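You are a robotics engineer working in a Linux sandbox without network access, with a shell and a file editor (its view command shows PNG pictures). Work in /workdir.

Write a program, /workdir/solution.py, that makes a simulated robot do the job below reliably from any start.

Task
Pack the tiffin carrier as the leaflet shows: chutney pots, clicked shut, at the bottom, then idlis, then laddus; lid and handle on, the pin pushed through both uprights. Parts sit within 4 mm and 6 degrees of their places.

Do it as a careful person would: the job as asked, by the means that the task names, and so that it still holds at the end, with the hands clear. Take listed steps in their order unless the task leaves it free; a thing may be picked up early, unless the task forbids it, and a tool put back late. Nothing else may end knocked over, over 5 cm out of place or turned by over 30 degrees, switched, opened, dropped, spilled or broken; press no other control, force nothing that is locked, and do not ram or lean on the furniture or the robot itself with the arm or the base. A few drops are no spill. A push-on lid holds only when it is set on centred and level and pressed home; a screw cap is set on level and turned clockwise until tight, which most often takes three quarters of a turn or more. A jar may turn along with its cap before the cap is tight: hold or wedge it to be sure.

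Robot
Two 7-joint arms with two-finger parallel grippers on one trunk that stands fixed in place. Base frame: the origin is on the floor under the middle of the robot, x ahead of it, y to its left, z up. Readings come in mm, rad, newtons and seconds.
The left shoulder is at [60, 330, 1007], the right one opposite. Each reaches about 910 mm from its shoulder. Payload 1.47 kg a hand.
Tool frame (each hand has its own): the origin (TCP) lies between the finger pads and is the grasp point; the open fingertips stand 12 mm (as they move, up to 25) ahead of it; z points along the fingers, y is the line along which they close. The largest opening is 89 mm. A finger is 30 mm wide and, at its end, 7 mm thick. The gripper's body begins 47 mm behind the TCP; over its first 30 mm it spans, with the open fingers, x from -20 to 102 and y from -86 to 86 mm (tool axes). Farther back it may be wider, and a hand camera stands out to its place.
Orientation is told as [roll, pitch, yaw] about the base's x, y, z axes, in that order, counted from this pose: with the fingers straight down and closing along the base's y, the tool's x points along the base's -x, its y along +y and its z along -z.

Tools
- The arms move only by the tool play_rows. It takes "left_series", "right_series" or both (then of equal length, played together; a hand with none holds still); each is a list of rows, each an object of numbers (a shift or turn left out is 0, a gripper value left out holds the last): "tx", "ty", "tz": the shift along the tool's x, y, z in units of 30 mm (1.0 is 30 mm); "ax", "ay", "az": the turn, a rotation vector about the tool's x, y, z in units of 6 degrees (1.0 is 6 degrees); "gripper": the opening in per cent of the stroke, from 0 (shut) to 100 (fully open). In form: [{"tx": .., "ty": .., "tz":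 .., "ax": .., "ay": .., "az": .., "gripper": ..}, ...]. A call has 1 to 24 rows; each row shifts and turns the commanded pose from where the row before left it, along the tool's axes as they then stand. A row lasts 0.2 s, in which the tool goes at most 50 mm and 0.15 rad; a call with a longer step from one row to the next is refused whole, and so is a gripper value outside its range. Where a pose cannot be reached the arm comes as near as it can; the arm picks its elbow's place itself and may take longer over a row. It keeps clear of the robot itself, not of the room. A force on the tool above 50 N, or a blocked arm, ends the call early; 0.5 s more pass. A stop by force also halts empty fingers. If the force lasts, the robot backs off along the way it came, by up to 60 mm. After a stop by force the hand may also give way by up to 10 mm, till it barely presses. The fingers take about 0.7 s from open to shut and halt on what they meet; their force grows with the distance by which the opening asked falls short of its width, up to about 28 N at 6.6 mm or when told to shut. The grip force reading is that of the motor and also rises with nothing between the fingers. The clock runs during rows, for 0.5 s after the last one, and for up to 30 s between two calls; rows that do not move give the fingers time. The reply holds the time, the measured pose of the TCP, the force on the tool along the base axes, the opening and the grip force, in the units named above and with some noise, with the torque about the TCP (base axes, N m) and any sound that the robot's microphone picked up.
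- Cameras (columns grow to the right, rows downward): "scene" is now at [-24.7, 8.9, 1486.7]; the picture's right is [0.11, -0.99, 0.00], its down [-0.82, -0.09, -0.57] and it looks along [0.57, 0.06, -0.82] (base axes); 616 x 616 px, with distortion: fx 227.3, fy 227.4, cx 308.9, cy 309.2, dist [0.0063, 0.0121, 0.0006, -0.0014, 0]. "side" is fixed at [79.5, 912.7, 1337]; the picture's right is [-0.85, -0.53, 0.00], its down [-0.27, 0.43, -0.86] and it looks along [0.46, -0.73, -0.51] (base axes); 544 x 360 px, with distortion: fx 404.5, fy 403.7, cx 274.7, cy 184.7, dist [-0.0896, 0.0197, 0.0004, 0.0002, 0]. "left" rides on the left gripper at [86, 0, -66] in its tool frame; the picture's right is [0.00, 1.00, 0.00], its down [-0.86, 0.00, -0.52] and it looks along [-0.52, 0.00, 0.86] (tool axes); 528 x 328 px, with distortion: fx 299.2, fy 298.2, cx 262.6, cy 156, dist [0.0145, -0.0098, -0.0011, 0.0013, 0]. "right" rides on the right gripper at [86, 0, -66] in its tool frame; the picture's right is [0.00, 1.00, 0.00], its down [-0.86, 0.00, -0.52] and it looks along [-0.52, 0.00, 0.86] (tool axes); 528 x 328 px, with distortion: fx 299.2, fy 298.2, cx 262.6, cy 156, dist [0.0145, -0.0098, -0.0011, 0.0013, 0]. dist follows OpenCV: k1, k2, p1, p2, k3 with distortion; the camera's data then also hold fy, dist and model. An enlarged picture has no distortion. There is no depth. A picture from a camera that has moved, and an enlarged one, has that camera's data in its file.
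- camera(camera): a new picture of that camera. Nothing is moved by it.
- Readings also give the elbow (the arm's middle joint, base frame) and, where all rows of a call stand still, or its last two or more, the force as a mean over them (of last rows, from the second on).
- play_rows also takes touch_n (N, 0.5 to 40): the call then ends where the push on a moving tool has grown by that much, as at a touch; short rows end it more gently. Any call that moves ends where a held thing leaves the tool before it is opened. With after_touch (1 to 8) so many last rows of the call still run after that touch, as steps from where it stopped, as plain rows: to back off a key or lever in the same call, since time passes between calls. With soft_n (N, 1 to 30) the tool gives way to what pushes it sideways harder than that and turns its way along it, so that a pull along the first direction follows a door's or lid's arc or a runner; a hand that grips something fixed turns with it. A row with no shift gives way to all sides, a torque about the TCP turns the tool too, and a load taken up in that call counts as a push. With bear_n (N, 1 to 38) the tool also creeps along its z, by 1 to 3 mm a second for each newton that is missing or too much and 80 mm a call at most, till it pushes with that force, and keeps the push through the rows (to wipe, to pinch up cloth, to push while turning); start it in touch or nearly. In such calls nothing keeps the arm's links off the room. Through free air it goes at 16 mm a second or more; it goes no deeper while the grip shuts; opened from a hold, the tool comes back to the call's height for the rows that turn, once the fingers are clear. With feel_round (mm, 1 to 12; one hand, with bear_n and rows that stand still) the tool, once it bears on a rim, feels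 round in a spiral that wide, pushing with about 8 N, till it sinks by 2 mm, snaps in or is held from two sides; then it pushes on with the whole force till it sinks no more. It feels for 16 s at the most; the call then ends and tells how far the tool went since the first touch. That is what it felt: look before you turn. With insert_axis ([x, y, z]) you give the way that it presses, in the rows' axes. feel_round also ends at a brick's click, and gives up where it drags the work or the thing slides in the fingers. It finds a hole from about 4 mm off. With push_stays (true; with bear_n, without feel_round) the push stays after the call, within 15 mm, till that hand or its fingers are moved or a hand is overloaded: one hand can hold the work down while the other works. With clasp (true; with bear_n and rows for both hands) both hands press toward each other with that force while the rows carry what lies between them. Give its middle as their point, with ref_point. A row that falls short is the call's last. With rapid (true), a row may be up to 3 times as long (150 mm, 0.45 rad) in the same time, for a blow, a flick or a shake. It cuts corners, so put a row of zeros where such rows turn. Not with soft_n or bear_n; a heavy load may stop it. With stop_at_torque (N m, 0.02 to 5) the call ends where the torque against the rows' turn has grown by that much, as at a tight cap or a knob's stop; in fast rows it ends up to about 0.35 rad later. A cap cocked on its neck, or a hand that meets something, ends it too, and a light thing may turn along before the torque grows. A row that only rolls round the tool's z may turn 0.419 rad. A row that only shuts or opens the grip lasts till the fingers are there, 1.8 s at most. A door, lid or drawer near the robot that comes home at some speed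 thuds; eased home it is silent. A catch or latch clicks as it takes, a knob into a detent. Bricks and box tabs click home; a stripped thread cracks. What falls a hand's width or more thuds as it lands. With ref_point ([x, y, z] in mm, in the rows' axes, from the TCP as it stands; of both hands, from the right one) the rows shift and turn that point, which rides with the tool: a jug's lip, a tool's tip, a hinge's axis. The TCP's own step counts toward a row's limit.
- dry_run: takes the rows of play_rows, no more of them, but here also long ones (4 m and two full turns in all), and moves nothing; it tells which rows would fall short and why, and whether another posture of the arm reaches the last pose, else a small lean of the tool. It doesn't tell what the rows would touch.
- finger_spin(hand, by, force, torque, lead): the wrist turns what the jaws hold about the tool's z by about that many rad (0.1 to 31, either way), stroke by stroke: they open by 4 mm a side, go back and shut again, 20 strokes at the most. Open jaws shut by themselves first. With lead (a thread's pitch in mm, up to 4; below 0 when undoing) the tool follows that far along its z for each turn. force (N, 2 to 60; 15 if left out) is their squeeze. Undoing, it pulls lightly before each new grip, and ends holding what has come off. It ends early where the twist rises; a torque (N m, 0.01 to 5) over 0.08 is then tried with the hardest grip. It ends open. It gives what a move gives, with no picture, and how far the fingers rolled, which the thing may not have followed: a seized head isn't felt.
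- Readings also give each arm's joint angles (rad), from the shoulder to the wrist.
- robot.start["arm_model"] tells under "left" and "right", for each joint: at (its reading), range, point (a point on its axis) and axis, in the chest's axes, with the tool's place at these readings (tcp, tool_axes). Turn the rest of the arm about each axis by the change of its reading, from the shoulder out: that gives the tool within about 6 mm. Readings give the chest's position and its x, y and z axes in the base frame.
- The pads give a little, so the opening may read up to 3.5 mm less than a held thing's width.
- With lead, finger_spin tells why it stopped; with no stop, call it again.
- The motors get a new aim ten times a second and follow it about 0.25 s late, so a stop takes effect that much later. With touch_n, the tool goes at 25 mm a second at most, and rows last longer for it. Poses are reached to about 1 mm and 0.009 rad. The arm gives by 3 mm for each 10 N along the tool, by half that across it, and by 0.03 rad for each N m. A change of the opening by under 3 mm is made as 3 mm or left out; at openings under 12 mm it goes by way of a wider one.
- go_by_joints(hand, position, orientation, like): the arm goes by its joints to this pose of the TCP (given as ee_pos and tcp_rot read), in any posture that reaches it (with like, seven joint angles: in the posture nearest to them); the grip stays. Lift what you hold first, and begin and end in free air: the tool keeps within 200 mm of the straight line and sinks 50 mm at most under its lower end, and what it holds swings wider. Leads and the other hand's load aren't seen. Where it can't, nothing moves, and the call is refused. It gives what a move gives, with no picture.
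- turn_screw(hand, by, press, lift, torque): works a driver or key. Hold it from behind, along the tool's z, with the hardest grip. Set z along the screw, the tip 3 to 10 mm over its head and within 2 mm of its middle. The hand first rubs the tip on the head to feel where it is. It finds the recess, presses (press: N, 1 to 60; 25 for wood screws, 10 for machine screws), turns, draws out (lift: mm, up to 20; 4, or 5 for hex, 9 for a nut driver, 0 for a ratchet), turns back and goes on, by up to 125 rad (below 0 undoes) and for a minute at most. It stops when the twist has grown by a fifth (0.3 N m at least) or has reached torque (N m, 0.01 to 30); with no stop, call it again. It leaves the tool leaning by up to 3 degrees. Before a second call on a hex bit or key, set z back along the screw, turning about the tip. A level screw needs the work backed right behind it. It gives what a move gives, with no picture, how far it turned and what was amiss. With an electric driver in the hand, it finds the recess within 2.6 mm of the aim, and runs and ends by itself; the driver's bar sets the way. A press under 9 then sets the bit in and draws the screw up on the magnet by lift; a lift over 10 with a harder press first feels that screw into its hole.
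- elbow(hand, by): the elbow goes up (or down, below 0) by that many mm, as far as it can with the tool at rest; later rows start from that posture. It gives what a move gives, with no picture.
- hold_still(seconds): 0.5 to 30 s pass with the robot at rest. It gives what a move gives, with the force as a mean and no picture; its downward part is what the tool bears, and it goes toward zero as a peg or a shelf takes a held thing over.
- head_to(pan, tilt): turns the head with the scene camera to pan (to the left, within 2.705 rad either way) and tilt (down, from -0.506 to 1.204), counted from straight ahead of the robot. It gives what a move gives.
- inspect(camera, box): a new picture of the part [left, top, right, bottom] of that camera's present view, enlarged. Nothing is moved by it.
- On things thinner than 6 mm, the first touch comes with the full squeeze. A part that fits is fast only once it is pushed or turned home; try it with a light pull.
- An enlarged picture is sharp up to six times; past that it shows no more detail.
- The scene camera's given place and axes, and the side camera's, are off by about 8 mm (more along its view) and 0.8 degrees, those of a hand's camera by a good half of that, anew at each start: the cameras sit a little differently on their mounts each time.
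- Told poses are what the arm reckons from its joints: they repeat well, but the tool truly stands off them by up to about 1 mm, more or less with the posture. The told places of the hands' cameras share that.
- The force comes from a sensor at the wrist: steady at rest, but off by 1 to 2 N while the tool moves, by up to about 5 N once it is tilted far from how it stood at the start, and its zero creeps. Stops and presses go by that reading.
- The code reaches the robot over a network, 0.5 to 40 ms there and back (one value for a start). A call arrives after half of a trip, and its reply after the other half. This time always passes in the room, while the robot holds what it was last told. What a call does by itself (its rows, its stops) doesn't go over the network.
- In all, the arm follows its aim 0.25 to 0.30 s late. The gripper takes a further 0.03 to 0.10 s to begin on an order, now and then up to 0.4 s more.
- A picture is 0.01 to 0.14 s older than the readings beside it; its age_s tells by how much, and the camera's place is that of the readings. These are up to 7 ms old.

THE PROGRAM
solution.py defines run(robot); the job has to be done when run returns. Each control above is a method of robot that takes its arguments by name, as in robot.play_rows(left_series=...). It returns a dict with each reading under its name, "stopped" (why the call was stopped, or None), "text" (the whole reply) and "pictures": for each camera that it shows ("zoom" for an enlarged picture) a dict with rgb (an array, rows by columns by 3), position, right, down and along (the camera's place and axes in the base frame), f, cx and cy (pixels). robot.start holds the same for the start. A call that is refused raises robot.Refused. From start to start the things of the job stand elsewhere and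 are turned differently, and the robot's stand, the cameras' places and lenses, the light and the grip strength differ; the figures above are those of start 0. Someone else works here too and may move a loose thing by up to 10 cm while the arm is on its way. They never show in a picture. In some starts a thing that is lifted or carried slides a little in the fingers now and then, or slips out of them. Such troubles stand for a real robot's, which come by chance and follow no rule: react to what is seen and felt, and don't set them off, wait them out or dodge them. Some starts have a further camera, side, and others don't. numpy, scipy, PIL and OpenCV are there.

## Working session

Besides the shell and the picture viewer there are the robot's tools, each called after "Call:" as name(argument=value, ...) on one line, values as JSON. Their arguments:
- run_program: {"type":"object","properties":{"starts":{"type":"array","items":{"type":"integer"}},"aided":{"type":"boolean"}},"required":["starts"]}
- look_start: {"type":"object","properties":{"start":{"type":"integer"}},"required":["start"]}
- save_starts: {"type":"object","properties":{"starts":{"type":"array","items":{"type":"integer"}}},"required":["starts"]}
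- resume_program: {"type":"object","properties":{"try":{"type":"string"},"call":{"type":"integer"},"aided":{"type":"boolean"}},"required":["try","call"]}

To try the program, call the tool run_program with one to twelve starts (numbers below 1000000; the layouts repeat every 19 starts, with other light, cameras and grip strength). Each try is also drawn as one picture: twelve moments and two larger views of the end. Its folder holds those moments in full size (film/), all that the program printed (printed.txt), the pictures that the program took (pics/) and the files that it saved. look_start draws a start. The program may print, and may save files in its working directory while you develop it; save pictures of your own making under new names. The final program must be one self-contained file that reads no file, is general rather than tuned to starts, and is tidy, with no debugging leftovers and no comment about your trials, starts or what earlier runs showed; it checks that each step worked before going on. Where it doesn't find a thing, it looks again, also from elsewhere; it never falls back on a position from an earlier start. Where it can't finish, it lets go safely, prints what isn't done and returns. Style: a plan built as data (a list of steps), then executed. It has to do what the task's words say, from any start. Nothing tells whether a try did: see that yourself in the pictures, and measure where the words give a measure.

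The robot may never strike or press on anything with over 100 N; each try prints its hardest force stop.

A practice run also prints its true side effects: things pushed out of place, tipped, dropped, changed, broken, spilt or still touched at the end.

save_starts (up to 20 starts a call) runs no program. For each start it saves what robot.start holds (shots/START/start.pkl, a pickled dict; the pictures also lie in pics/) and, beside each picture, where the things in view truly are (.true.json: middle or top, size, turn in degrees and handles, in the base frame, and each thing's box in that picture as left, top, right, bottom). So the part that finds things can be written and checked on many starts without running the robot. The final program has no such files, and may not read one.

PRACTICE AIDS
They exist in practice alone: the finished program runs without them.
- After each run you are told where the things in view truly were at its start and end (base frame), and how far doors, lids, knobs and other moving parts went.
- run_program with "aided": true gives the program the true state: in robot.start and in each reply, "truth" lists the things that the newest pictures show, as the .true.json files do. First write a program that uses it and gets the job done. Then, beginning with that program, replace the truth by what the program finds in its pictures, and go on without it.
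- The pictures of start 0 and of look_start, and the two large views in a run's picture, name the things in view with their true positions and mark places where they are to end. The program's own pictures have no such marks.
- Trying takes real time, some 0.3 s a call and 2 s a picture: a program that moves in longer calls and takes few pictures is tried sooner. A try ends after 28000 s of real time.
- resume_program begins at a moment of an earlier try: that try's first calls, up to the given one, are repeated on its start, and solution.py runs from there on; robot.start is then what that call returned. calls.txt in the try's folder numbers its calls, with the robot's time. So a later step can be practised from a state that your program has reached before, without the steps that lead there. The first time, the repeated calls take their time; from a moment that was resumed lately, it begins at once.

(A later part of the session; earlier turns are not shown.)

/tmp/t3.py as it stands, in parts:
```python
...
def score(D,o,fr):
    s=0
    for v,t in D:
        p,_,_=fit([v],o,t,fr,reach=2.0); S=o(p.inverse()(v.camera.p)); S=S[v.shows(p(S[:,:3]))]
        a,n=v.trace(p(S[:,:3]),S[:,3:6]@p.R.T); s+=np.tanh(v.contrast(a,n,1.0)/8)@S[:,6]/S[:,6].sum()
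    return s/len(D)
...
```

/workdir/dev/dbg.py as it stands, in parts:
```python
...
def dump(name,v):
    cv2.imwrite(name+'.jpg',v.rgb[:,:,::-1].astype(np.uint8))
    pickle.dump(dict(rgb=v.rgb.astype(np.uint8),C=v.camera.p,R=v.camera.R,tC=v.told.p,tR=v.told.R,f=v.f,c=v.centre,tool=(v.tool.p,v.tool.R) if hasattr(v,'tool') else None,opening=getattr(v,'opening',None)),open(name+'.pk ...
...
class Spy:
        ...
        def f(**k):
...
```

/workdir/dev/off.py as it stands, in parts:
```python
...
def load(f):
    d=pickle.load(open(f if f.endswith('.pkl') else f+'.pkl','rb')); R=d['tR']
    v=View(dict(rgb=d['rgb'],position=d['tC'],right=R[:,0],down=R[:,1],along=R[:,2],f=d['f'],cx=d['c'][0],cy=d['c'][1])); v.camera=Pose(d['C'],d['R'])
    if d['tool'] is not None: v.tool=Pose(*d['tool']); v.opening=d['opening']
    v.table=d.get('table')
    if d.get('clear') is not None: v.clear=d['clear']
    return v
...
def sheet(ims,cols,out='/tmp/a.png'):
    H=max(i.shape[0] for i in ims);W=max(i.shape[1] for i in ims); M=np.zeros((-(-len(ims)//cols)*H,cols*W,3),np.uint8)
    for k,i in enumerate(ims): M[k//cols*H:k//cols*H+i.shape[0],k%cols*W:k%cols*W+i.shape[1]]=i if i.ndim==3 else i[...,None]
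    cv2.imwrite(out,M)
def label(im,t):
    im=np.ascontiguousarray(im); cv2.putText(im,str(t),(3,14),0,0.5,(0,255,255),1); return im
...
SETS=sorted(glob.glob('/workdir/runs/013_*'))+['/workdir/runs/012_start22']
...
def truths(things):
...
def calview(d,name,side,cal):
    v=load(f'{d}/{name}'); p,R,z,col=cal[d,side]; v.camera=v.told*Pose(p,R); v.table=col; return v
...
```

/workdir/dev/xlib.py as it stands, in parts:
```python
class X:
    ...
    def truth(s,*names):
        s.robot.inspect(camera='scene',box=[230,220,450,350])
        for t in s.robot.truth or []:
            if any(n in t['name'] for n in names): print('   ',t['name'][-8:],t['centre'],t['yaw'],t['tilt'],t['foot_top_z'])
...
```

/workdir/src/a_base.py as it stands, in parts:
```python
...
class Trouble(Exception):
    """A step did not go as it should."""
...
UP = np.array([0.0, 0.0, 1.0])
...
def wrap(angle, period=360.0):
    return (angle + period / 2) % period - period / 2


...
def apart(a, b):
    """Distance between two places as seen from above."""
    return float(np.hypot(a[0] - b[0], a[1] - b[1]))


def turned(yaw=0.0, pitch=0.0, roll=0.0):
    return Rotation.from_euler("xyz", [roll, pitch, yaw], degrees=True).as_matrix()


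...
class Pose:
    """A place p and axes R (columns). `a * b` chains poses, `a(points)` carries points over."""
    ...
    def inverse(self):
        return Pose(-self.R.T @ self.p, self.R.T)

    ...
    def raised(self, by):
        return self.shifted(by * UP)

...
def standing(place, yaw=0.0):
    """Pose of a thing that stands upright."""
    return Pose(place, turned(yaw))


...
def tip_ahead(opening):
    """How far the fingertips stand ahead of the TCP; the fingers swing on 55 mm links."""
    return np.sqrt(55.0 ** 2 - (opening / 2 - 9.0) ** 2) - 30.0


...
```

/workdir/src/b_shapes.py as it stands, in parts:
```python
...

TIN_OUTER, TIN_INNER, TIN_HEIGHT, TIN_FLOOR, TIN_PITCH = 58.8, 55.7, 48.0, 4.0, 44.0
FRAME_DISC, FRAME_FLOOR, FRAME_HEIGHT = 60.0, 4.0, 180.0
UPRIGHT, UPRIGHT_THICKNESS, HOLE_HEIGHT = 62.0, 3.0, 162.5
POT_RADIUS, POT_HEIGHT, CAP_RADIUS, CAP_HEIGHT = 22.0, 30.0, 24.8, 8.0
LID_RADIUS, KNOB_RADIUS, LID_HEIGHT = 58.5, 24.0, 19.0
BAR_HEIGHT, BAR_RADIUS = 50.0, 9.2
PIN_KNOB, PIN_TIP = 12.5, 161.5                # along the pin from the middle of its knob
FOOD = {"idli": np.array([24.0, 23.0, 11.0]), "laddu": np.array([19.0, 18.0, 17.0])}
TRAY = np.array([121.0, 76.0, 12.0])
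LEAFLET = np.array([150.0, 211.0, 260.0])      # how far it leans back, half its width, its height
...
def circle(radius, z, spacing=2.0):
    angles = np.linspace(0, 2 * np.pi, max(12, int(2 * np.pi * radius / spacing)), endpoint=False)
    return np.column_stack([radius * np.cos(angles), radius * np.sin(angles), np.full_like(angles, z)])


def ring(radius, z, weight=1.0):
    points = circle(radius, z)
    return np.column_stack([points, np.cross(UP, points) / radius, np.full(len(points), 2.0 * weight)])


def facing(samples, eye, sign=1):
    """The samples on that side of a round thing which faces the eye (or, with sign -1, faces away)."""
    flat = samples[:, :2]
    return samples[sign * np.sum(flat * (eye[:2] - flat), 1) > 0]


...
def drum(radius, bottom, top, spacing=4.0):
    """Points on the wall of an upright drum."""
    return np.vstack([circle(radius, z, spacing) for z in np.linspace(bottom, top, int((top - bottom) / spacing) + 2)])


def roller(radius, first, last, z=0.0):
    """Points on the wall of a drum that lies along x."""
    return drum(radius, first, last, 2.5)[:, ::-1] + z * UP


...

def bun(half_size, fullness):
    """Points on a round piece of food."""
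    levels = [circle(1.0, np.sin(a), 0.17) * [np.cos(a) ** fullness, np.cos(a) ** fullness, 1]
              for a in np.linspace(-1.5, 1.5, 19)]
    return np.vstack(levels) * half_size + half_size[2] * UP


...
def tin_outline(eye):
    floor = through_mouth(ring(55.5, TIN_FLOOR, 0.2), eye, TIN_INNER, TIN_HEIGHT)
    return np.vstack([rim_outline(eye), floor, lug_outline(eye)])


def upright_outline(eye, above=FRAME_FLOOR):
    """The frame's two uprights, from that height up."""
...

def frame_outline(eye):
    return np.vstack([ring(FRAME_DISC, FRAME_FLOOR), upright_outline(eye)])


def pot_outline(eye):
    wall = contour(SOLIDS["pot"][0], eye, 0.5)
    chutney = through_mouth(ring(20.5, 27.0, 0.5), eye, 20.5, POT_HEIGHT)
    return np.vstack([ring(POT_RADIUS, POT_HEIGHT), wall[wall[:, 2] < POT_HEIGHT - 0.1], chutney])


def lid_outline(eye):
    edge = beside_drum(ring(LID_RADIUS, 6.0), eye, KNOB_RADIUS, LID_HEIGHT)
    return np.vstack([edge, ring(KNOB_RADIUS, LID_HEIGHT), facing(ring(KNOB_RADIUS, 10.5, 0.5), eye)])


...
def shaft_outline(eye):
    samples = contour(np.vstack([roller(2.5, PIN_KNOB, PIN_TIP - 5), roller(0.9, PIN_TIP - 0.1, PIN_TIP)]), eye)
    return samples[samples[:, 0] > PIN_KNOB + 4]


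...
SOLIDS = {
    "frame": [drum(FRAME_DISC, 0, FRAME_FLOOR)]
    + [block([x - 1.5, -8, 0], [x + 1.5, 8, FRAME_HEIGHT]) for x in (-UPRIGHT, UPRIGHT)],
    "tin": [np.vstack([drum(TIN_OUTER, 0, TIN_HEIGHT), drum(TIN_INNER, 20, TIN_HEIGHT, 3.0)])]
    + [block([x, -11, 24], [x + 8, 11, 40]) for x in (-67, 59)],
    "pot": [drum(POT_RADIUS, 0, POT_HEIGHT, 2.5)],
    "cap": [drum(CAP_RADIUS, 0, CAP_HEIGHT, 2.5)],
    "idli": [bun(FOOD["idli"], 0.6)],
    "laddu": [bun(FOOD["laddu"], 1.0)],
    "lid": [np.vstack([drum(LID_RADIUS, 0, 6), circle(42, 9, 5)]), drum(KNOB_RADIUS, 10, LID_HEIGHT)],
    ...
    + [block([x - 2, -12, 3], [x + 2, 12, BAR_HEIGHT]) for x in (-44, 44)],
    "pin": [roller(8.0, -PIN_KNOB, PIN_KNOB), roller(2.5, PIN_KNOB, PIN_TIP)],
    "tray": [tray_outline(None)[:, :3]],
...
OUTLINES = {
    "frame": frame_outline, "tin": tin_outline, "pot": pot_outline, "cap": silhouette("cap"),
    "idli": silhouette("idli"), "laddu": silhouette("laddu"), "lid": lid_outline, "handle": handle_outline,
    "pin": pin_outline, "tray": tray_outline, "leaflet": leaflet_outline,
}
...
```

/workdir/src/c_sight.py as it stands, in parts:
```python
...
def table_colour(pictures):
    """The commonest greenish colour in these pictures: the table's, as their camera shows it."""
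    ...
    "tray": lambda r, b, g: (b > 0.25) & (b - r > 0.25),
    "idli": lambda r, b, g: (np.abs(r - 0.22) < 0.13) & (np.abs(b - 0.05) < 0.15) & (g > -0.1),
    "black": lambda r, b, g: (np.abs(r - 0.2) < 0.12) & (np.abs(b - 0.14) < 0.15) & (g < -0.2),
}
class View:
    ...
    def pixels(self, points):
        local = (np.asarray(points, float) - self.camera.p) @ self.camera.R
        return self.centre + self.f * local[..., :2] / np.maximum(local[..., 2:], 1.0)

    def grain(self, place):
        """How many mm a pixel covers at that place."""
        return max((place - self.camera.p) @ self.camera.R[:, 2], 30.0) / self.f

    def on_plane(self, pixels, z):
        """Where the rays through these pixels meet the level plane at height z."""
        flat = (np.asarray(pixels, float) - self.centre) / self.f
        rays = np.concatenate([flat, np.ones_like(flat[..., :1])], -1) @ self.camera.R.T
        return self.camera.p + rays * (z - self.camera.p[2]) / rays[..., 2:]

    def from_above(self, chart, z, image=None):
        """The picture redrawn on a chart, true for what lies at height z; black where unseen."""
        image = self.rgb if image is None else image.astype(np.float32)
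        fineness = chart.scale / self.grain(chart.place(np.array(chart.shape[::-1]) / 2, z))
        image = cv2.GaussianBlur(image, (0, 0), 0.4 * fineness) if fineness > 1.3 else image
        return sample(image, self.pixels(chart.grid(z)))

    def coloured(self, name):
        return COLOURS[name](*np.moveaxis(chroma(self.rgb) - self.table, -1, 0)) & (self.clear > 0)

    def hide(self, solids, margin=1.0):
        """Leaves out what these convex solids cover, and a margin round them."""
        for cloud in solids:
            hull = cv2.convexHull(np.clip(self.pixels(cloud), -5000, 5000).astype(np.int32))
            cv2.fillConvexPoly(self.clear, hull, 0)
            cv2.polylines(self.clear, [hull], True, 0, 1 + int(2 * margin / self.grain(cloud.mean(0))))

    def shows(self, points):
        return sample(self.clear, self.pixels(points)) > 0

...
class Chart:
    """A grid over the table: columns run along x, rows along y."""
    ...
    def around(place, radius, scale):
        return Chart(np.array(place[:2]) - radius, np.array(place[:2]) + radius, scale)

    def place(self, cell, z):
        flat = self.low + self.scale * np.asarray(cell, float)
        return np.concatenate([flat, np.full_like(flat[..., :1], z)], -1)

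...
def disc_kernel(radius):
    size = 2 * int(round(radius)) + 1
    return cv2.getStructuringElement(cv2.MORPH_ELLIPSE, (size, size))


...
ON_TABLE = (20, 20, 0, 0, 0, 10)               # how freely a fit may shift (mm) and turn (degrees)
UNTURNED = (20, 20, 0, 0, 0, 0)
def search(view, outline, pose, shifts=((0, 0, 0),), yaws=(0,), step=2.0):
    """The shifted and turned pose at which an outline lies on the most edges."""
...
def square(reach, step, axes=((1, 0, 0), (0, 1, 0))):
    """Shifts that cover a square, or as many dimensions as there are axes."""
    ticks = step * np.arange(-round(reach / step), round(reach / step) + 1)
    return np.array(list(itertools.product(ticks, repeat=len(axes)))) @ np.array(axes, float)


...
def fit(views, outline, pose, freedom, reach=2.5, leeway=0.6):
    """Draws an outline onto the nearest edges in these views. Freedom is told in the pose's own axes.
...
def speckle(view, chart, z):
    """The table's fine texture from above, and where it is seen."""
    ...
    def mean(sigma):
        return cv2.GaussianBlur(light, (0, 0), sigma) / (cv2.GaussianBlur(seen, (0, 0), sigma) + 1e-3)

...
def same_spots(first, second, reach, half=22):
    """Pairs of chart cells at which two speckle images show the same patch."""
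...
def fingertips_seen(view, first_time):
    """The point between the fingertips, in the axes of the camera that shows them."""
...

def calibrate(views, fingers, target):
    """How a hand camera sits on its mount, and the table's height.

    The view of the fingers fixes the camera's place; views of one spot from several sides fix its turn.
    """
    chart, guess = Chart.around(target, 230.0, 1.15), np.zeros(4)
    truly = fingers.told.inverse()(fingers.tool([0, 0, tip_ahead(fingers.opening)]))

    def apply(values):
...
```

```bash
cd /workdir && python3 - <<'E'
import re
s=open('src/b_shapes.py').read()
s=s.replace("TIN_OUTER, TIN_INNER, TIN_HEIGHT, TIN_FLOOR, TIN_PITCH = 58.8,","TIN_OUTER, TIN_INNER, TIN_HEIGHT, TIN_FLOOR, TIN_PITCH = 58.6,")
s=s.replace("= 22.0, 30.0, 24.8, 8.0","= 21.5, 30.0, 24.8, 8.0").replace("= 58.5, 24.0, 19.0","= 58.7, 24.0, 19.0")
s=s.replace("PIN_KNOB, PIN_TIP = 12.5, 161.5 ","PIN_KNOB, PIN_TIP = 12.0, 162.0 ")
s=s.replace('''FOOD = {"idli": np.array([24.0, 23.0, 11.0]), "laddu": np.array([19.0, 18.0, 17.0])}''','''IDLI_RADIUS, IDLI_HEIGHT, LADDU_RADIUS, LADDU_HEIGHT = 24.0, 23.0, 19.0, 35.0''')
s=s.replace('''def bun(half_size, fullness):''','''def bun(radius, height, fullness):''').replace("return np.vstack(levels) * half_size + half_size[2] * UP","return np.vstack(levels) * [radius, radius, height / 2] + height / 2 * UP")
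s=s.replace('bun(FOOD["idli"], 0.6)','bun(IDLI_RADIUS, IDLI_HEIGHT, 0.38)').replace('bun(FOOD["laddu"], 1.0)','bun(LADDU_RADIUS, LADDU_HEIGHT, 0.76)')
s=s.replace("ring(55.5, TIN_FLOOR, 0.2)","ring(53.0, TIN_FLOOR, 0.2)")
s=s.replace("ring(20.5, 27.0, 0.5), eye, 20.5","ring(19.8, 22.5, 0.7), eye, 20.5")
s=s.replace('"pot": [drum(POT_RADIUS, 0, POT_HEIGHT, 2.5)],','"pot": [np.vstack([drum(POT_RADIUS, 20, POT_HEIGHT, 2.5), circle(19.5, 10), circle(16.0, 0)])],')
s=s.replace("ring(KNOB_RADIUS, LID_HEIGHT), facing(ring(KNOB_RADIUS, 10.5, 0.5), eye)","ring(KNOB_RADIUS - 1.1, LID_HEIGHT), facing(ring(KNOB_RADIUS, 10.0, 0.5), eye)")
s=s.replace("roller(8.0, -PIN_KNOB, PIN_KNOB)","roller(7.6, -PIN_KNOB, PIN_KNOB)").replace("np.vstack([roller(2.5, PIN_KNOB, PIN_TIP - 5)","np.vstack([roller(2.3, PIN_KNOB, PIN_TIP - 4)").replace("roller(0.9, PIN_TIP - 0.1","roller(0.6, PIN_TIP - 0.1")
open('src/b_shapes.py','w').write(s)
s=open('src/c_sight.py').read()
i=s.index("def calibrate(")
s=s[:i]+'''def align(pairs, target, apply, guess, spread, reach):
    """Finds the values for which the pairs of views agree on the table round target.

    apply(values) sets the views' cameras accordingly and returns the table's height.
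    """
    def misfit(values):
        z = apply(values)
        gaps = [(a.on_plane(here, z) - b.on_plane(there, z))[:, :2].ravel() for a, b, here, there in links]
        return np.concatenate(gaps + [values / spread])

    chart, height, links = Chart.around(target, 260.0, 1.15), apply(guess), []
    textures = {view: speckle(view, chart, height) for view in set(itertools.chain(*pairs))}
    for a, b in pairs:
        spots = chart.place(same_spots(textures[a], textures[b], reach), height)
        if len(spots) > 3:
            links.append((a, b, a.pixels(spots[:, 0]), b.pixels(spots[:, 1])))
    if len(links) < len(pairs) / 3:
        raise Trouble("too little of the table was seen to calibrate a camera")
    for scale in (6.0, 2.0, 0.7):
        guess = least_squares(misfit, guess, loss="cauchy", f_scale=scale).x
    if np.median(np.abs(misfit(guess))) > 1.0:
        raise Trouble("the views of the table do not agree")
    return guess


def calibrate_hand(views, fingers, target):
    """How a hand camera sits on its mount, and the table's height.

    The view of the fingers fixes the camera's place; views of one spot from several sides fix its turn.
    """
    def apply(values):
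        turn = Rotation.from_rotvec(values[:3] / 300.0).as_matrix()
        for view in [*views, fingers]:
            view.camera = view.told * Pose(truly - turn @ seen, turn)
        return target[2] + values[3]

    truly, found = fingers.told.inverse()(fingers.tool([0, 0, tip_ahead(fingers.opening)])), np.zeros(4)
    for reach in (20, 4):
        seen = fingertips_seen(fingers, first_time=reach > 4)
        found = align(list(itertools.combinations(views, 2)), target, apply, found, 10.0, reach)
        height = apply(found)
    return fingers.told.inverse() * fingers.camera, height


def calibrate_head(tiles, views, target):
    """How the head camera sits on its mount, from what it shares with calibrated views."""
    def apply(values):
        for tile in tiles:
            tile.camera = tile.told * Pose(values[:3], Rotation.from_rotvec(values[3:] / 600.0).as_matrix())
        return target[2]

    found = np.zeros(6)
    for reach in (36, 4):
        found = align(list(itertools.product(tiles, views)), target, apply, found, 8.0, reach, 520.0)
    apply(found)
    return tiles[0].told.inverse() * tiles[0].camera
'''
s=s.replace("def align(pairs, target, apply, guess, spread, reach):","def align(pairs, target, apply, guess, spread, reach, radius=260.0):").replace("Chart.around(target, 260.0, 1.15)","Chart.around(target, radius, 1.15)").replace("len(links) < len(pairs) / 3","len(links) < 4")
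s=s.replace('''    "idli": lambda r, b, g: (np.abs(r - 0.22) < 0.13) & (np.abs(b - 0.05) < 0.15) & (g > -0.1),
    "black": lambda r, b, g: (np.abs(r - 0.2) < 0.12) & (np.abs(b - 0.14) < 0.15) & (g < -0.2),''','''    "pale": lambda r, b, g: (np.abs(r - 0.24) < 0.15) & (np.abs(b - 0.1) < 0.2) & (g > -0.45),
    "black": lambda r, b, g: (np.abs(r - 0.2) < 0.14) & (np.abs(b - 0.14) < 0.17) & (g < -0.25),''')
open('src/c_sight.py','w').write(s)
E
cat > /tmp/t4.py <<'E'
exec(open('/workdir/dev/off.py').read())
cal={}
for d in SETS:
    t0=time.time(); things=pickle.load(open(d+'/truth.pkl','rb')); tx=min(530,np.mean([t["centre"][0] for t in things])-60); hv=[]; zs=[]
    for side,y in (('left',300),('right',-170)):
        if not os.path.exists(f'{d}/fin_{side}.pkl'): continue
        vs=[load(f'{d}/cal_{side}_{k}') for k in range(1,7)]; f=load(f'{d}/fin_{side}'); f.camera=f.told; col=table_colour([v.rgb for v in vs])
        for v in vs: v.table=col
        m,z=calibrate_hand(vs,f,np.array([tx,y,740.])); cal[d,side]=(m.p,m.R,z,col); hv+=[vs[0],vs[2],vs[5]]; zs.append(z)
    H=[load(f'{d}/head{k}') for k in range(3)]; col=table_colour([v.rgb for v in H])
    for v in H: v.table=col
    t1=time.time(); m=calibrate_head(H,hv,np.array([tx,60,np.mean(zs)])); cal[d,'scene']=(m.p,m.R,np.mean(zs),col)
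    E=[]
    for k,t in truths(things):
        if k in('tin','lid','idli','laddu','pot'):
            t=t.raised(np.mean(zs)-740); p,sup,sh=fit(H,OUTLINES[k],t,ON_TABLE if k=='tin' else UNTURNED,reach=4); E.append(p.p-t.p)
    print(d[-2:],m.p,Rotation.from_matrix(m.R).as_rotvec(degrees=True),'err mean',np.mean(E,0)[:2],'max',np.abs(E).max(0)[:2],round(t1-t0,1),round(time.time()-t1,1),flush=True)
pickle.dump(cal,open('/tmp/cal.pkl','wb'))
E
python3 /tmp/t4.py
```

```text
20 [-5.7 14.7  2.9] [-0.5  0.7 -0.2] err mean [-1.1 -0.8] max [2.2 1.5] 3.6 6.4
23 [-3.7  0.5 -3.4] [ 0.8 -0.   0.7] err mean [-1.1  0.1] max [2.6 1.5] 2.8 6.4
25 [ 5.9  4.8 30.1] [-0.2  0.4  0.3] err mean [ 0.1 -0.1] max [0.8 1.2] 3.1 6.5
27 [ 3.2 -5.2 -2.8] [-0.4 -0.5  1. ] err mean [-0.1 -0.3] max [0.8 0.7] 3.2 5.8
30 [-2.6 -4.4  2.2] [ 0.4 -0.3  0.3] err mean [0.3 0.1] max [1.9 1. ] 3.3 6.8
32 [ 2.2 -8.3  3.8] [-0.2  0.3  0.6] err mean [ 0.5 -1.1] max [1.4 2. ] 3.2 6.3
34 [-8.2  1.4 11.4] [-0.1  0.1  0.8] err mean [-3.4 -0.3] max [5.9 2.3] 3.5 6.8
35 [ 4.  -1.1 14.1] [-0.8  0.2 -0.6] err mean [0.5 0.4] max [3.3 2.9] 1.6 4.6
36 [ 0.6  1.4 -5.8] [-0.2 -0.1 -0.4] err mean [0.6 0.3] max [1.1 1.2] 3.8 6.4
22 [ 4.4 -3.6  0.1] [-0.6 -0.1 -0.1] err mean [ 0.2 -0.5] max [1.1 1.1] 3.7 6.8
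```

```bash
cd /workdir && cat > src/d_scan.py <<'E'
# ---------------------------------------------------------------- finding things

@dataclass(eq=False)
class Thing:
    kind: str
    pose: Pose
    packed: bool = False

    @property
    def solids(self):
        return [self.pose(cloud) for cloud in SOLIDS[self.kind]]

    @property
    def footprint(self):
        return cv2.convexHull(np.vstack(self.solids)[:, :2].astype(np.float32))

    def gap_to(self, place):
        """How far a place lies outside of the thing, seen from above."""
        return -cv2.pointPolygonTest(self.footprint, (float(place[0]), float(place[1])), True)


@dataclass(frozen=True)
class Sign:
    """The patch of colour that gives a kind of thing away, and how many such things there are."""
    colour: str
    half_size: tuple
    height: float
    count: int = 1
    yaws: tuple = (0,)
    rest: float = 0.0                          # how high the thing's origin lies over the table


HALF_TURN = tuple(range(0, 180, 10))
SIGNS = {
    "leaflet": Sign("pale", (16, LEAFLET[1]), 0, yaws=tuple(range(-30, 31, 2))),
    "tray": Sign("tray", TRAY[:2], TRAY[2], yaws=tuple(range(60, 121, 3))),
    "tin": Sign("pale", (56,), TIN_HEIGHT, 3),
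    "lid": Sign("pale", (58,), 6),
    "frame": Sign("pale", (60,), FRAME_FLOOR),
    "cap": Sign("cap", (25,), 5, 3),
    "pot": Sign("pot", (20,), POT_HEIGHT, 3),
    "laddu": Sign("laddu", (19,), 21, 3, rest=4),
    "idli": Sign("pale", (24,), 16, 3, rest=4),
    "handle": Sign("black", (30, 10), BAR_HEIGHT, yaws=HALF_TURN),
    "pin": Sign("black", (12, 8), 16, yaws=HALF_TURN, rest=16),
}


def colour_chart(views, chart, colour, z):
    """Where that colour lies at height z, and where any of the views sees."""
    seen = np.array([view.from_above(chart, z, view.clear) for view in views])
    found = np.array([view.from_above(chart, z, view.coloured(colour)) for view in views])
    return found.sum(0) / (seen.sum(0) + 1e-3) * seen.max(0), seen.max(0)


def table_top(views, z):
    """The corners of the table's top, as far as the views show it."""
    chart = Chart([100, -900], [1000, 900], 4.0)
    green = (colour_chart(views, chart, "table", z)[0] > 0.5).astype(np.uint8)
    patches = cv2.findContours(cv2.morphologyEx(green, cv2.MORPH_OPEN, disc_kernel(2)),
                               cv2.RETR_EXTERNAL, cv2.CHAIN_APPROX_NONE)[0]
    if not patches:
        raise Trouble("the table is not in sight")
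    hull = cv2.convexHull(max(patches, key=cv2.contourArea))
    return chart.place(hull[:, 0], z)


def patches(views, sign, top, most):
    """Poses over the table at which a patch of the sign's colour and shape shows, the best first."""
    chart, z = Chart(top.min(0) - 40, top.max(0) + 40, 2.0 if min(sign.half_size) < 15 else 3.0), top[0, 2]
    found, seen = colour_chart(views, chart, sign.colour, z + sign.height)
    ticks = chart.scale * np.arange(-(n := int(np.linalg.norm(sign.half_size) / chart.scale) + 5), n + 1)
    cells, scores = np.dstack(np.meshgrid(ticks, ticks)), []
    for yaw in sign.yaws:
        flat = np.abs(cells @ turned(yaw)[:2, :2])
        outside = (np.linalg.norm(flat, axis=-1, keepdims=True) if len(sign.half_size) == 1 else flat) - sign.half_size
        inner, outer = (cv2.filter2D(found, -1, kernel) / np.maximum(cv2.filter2D(seen, -1, kernel), 0.6 * kernel.sum())
                        for kernel in (np.float32(outside.max(-1) < 0), np.float32(np.abs(outside.max(-1) - 7) < 5)))
        scores.append(inner - 0.7 * outer)
    over_table = cv2.fillConvexPoly(np.zeros(chart.shape, np.uint8), np.int32((top[:, :2] - chart.low) / chart.scale), 1)
    best, poses = np.max(scores, 0) * over_table, []
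    while len(poses) < most and best.max() > 0.2:
        row, column = np.unravel_index(best.argmax(), best.shape)
        yaw = sign.yaws[np.argmax([score[row, column] for score in scores])]
        poses.append(standing(chart.place([column, row], z + sign.rest), yaw))
        cv2.circle(best, (int(column), int(row)), int(1.3 * max(sign.half_size) / chart.scale), 0, -1)
    return poses


def best_view(views, points):
    return max(views, key=lambda view: view.shows(points).mean() / view.grain(points.mean(0)) ** 0.2)


def locate(views, kind, pose, reach, turn):
    """Measures a thing that lies within reach (mm) and turn (degrees) of that pose; also returns how sure that is."""
    outline = OUTLINES[kind]
    view = best_view(views, pose(np.vstack(SOLIDS[kind])[::10]))
    step = float(np.clip(reach / 5, 1.5, 3.0))
    shifts, yaws = square(reach, step), np.arange(-turn, turn + 0.1, 2.0)
    if kind in ("tin", "frame"):
        round_part, turning_part = (rim_outline, lug_outline) if kind == "tin" else (disc_outline, upright_outline)
        pose = fit(views, round_part, search(view, round_part, pose, shifts, step=step), UNTURNED)[0]
        pose = search(view, turning_part, pose, yaws=yaws, step=1.5)
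    else:
        pose = search(view, outline, pose, shifts, yaws if kind in ELONGATED else (0,), step)
    pose, support, share = fit(views, outline, pose, ON_TABLE if kind in ELONGATED + ("tin", "frame") else UNTURNED)
    return pose, support * min(1.0, 2.5 * share * len(views))


def scan(views, top, kinds=tuple(SIGNS)):
    """All things of these kinds that the views show on the table."""
    things = []
    for kind in kinds:
        sign, candidates = SIGNS[kind], []
        for pose in patches(views, sign, top, sign.count + 6 * (kind != "leaflet")):
            if kind == "leaflet":
                pose = pose * standing([-sign.half_size[0], 0, 0])
            if any(other.gap_to(pose.p) < 0 for other in things if other.kind != "tray"):
                continue
            for start in (pose, pose * standing([0, 0, 0], 180))[:1 + (kind == "pin")]:
                candidates.append(locate(views, kind, start, 10.0, 90.0 if kind in ("tin", "frame") else 14.0))
        for pose, sureness in sorted(candidates, key=lambda candidate: -candidate[1])[:]:
            print('   ',kind,pose.p,round(pose.yaw),round(sureness,2)) if VERBOSE else 0
            taken = any(other.gap_to(pose.p) < 0 for other in things if other.kind != "tray")
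            if sureness > SURE and not taken and sum(other.kind == kind for other in things) < sign.count:
                things.append(Thing(kind, pose)); things[-1].s=sureness
                if kind == "leaflet":
                    for view in views:
                        view.hide(things[-1].solids, 3.0)
    return things

SURE=0.4; VERBOSE=False
ELONGATED = ("handle", "pin", "tray", "leaflet")
E
python3 - <<'E'
s=open('/workdir/src/b_shapes.py').read()
s=s.replace('''def frame_outline(eye):
    return np.vstack([ring(FRAME_DISC, FRAME_FLOOR), upright_outline(eye)])''','''def disc_outline(_eye):
    return ring(FRAME_DISC, FRAME_FLOOR)


def frame_outline(eye):
    return np.vstack([disc_outline(eye), upright_outline(eye)])''')
open('/workdir/src/b_shapes.py','w').write(s)
E
cat > /tmp/t5.py <<'E'
exec(open('/workdir/dev/off.py').read())
cal=pickle.load(open('/tmp/cal.pkl','rb')); ims=[]
for d in SETS:
    if len(sys.argv)>1 and d[-2:] not in sys.argv: continue
    VERBOSE='v' in sys.argv
    H=[calview(d,f'head{k}','scene',cal) for k in range(3)]; t0=time.time(); z=cal[d,'scene'][2]
    top=table_top(H,z); things=scan(H,top); T=truths(pickle.load(open(d+'/truth.pkl','rb'))); bad=[]
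    for k,t in T:
        c=[x for x in things if x.kind==k]; f=lambda x: apart(x.pose([74.5,0,0]) if k=='pin' else x.pose.p,t.p)
        if not c or min(map(f,c))>7 : bad.append((k,t.p)); continue
        x=min(c,key=f)
        if k in('tin','frame','handle') and abs(wrap(x.pose.yaw-t.yaw,180))>4: bad.append((k,'yaw',round(wrap(x.pose.yaw-t.yaw,180))))
    print(d[-2:],round(time.time()-t0,1),len(things),' '.join(f'{x.kind[:3]}{x.s*100:.0f}' for x in things),bad,flush=True)
    ch=Chart([200,-700],[950,780],2.0); im=np.max([v.from_above(ch,z) for v in H],0)[:,:,::-1].astype(np.uint8).copy()
    cv2.polylines(im,[np.int32((top[:,:2]-ch.low)/2)],True,(255,255,0))
    for x in things: cv2.polylines(im,[np.int32((x.footprint-ch.low)/2)],True,(0,255,255))
    ims.append(label(im.transpose(1,0,2)[::-1,::-1],d[-2:]))
sheet(ims,2)
E
python3 /tmp/t5.py
```

```text
20 12.7 21 lea97 tra55 tin77 tin75 tin73 lid86 fra79 cap99 cap98 cap98 pot52 pot51 pot46 lad100 lad100 lad100 idl94 idl93 idl93 han83 pin77 []
23 10.5 21 lea98 tra64 tin75 tin74 tin74 lid84 fra72 cap100 cap100 cap100 pot62 pot54 pot41 lad100 lad100 lad100 idl100 idl99 idl98 han86 pin85 []
25 11.8 21 lea99 tra50 tin78 tin71 tin69 lid76 fra76 cap99 cap99 cap94 pot59 pot47 pot47 lad100 lad100 lad100 idl100 idl99 idl95 han80 pin61 []
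27 12.6 21 lea98 tra55 tin69 tin66 tin66 lid78 fra72 cap100 cap99 cap99 pot57 pot53 pot53 lad100 lad100 lad100 idl94 idl93 idl93 han90 pin66 []
30 9.3 21 lea99 tra57 tin76 tin72 tin69 lid87 fra83 cap100 cap100 cap99 pot59 pot49 pot44 lad100 lad100 lad100 idl100 idl100 idl100 han75 pin86 []
32 12.1 20 lea86 tra42 tin74 tin69 tin58 lid76 fra69 cap99 cap99 cap99 pot51 pot48 pot42 lad100 lad100 lad100 idl100 idl100 idl97 han56 [('pin', array([ 488., -159.,  756.]))]
34 14.5 20 lea96 tra55 tin70 tin67 tin66 lid61 fra73 cap99 cap99 cap99 pot52 pot49 pot45 lad100 lad100 lad100 idl100 idl100 idl99 pin75 [('handle', array([ 448., -468.,  740.]))]
35 14.2 20 lea96 tra44 tin76 tin73 tin72 lid85 fra81 cap100 cap100 cap100 pot55 pot53 pot50 lad100 lad100 lad100 idl100 idl100 idl98 pin87 [('handle', array([ 677., -357.,  740.]))]
36 13.4 21 lea98 tra53 tin80 tin73 tin73 lid85 fra76 cap99 cap99 cap99 pot49 pot48 pot46 lad100 lad100 lad100 idl100 idl100 idl100 han81 pin83 []
22 8.5 21 lea98 tra46 tin72 tin72 tin71 lid79 fra75 cap100 cap100 cap99 pot55 pot54 pot52 lad100 lad100 lad100 idl100 idl100 idl99 han66 pin58 []
```

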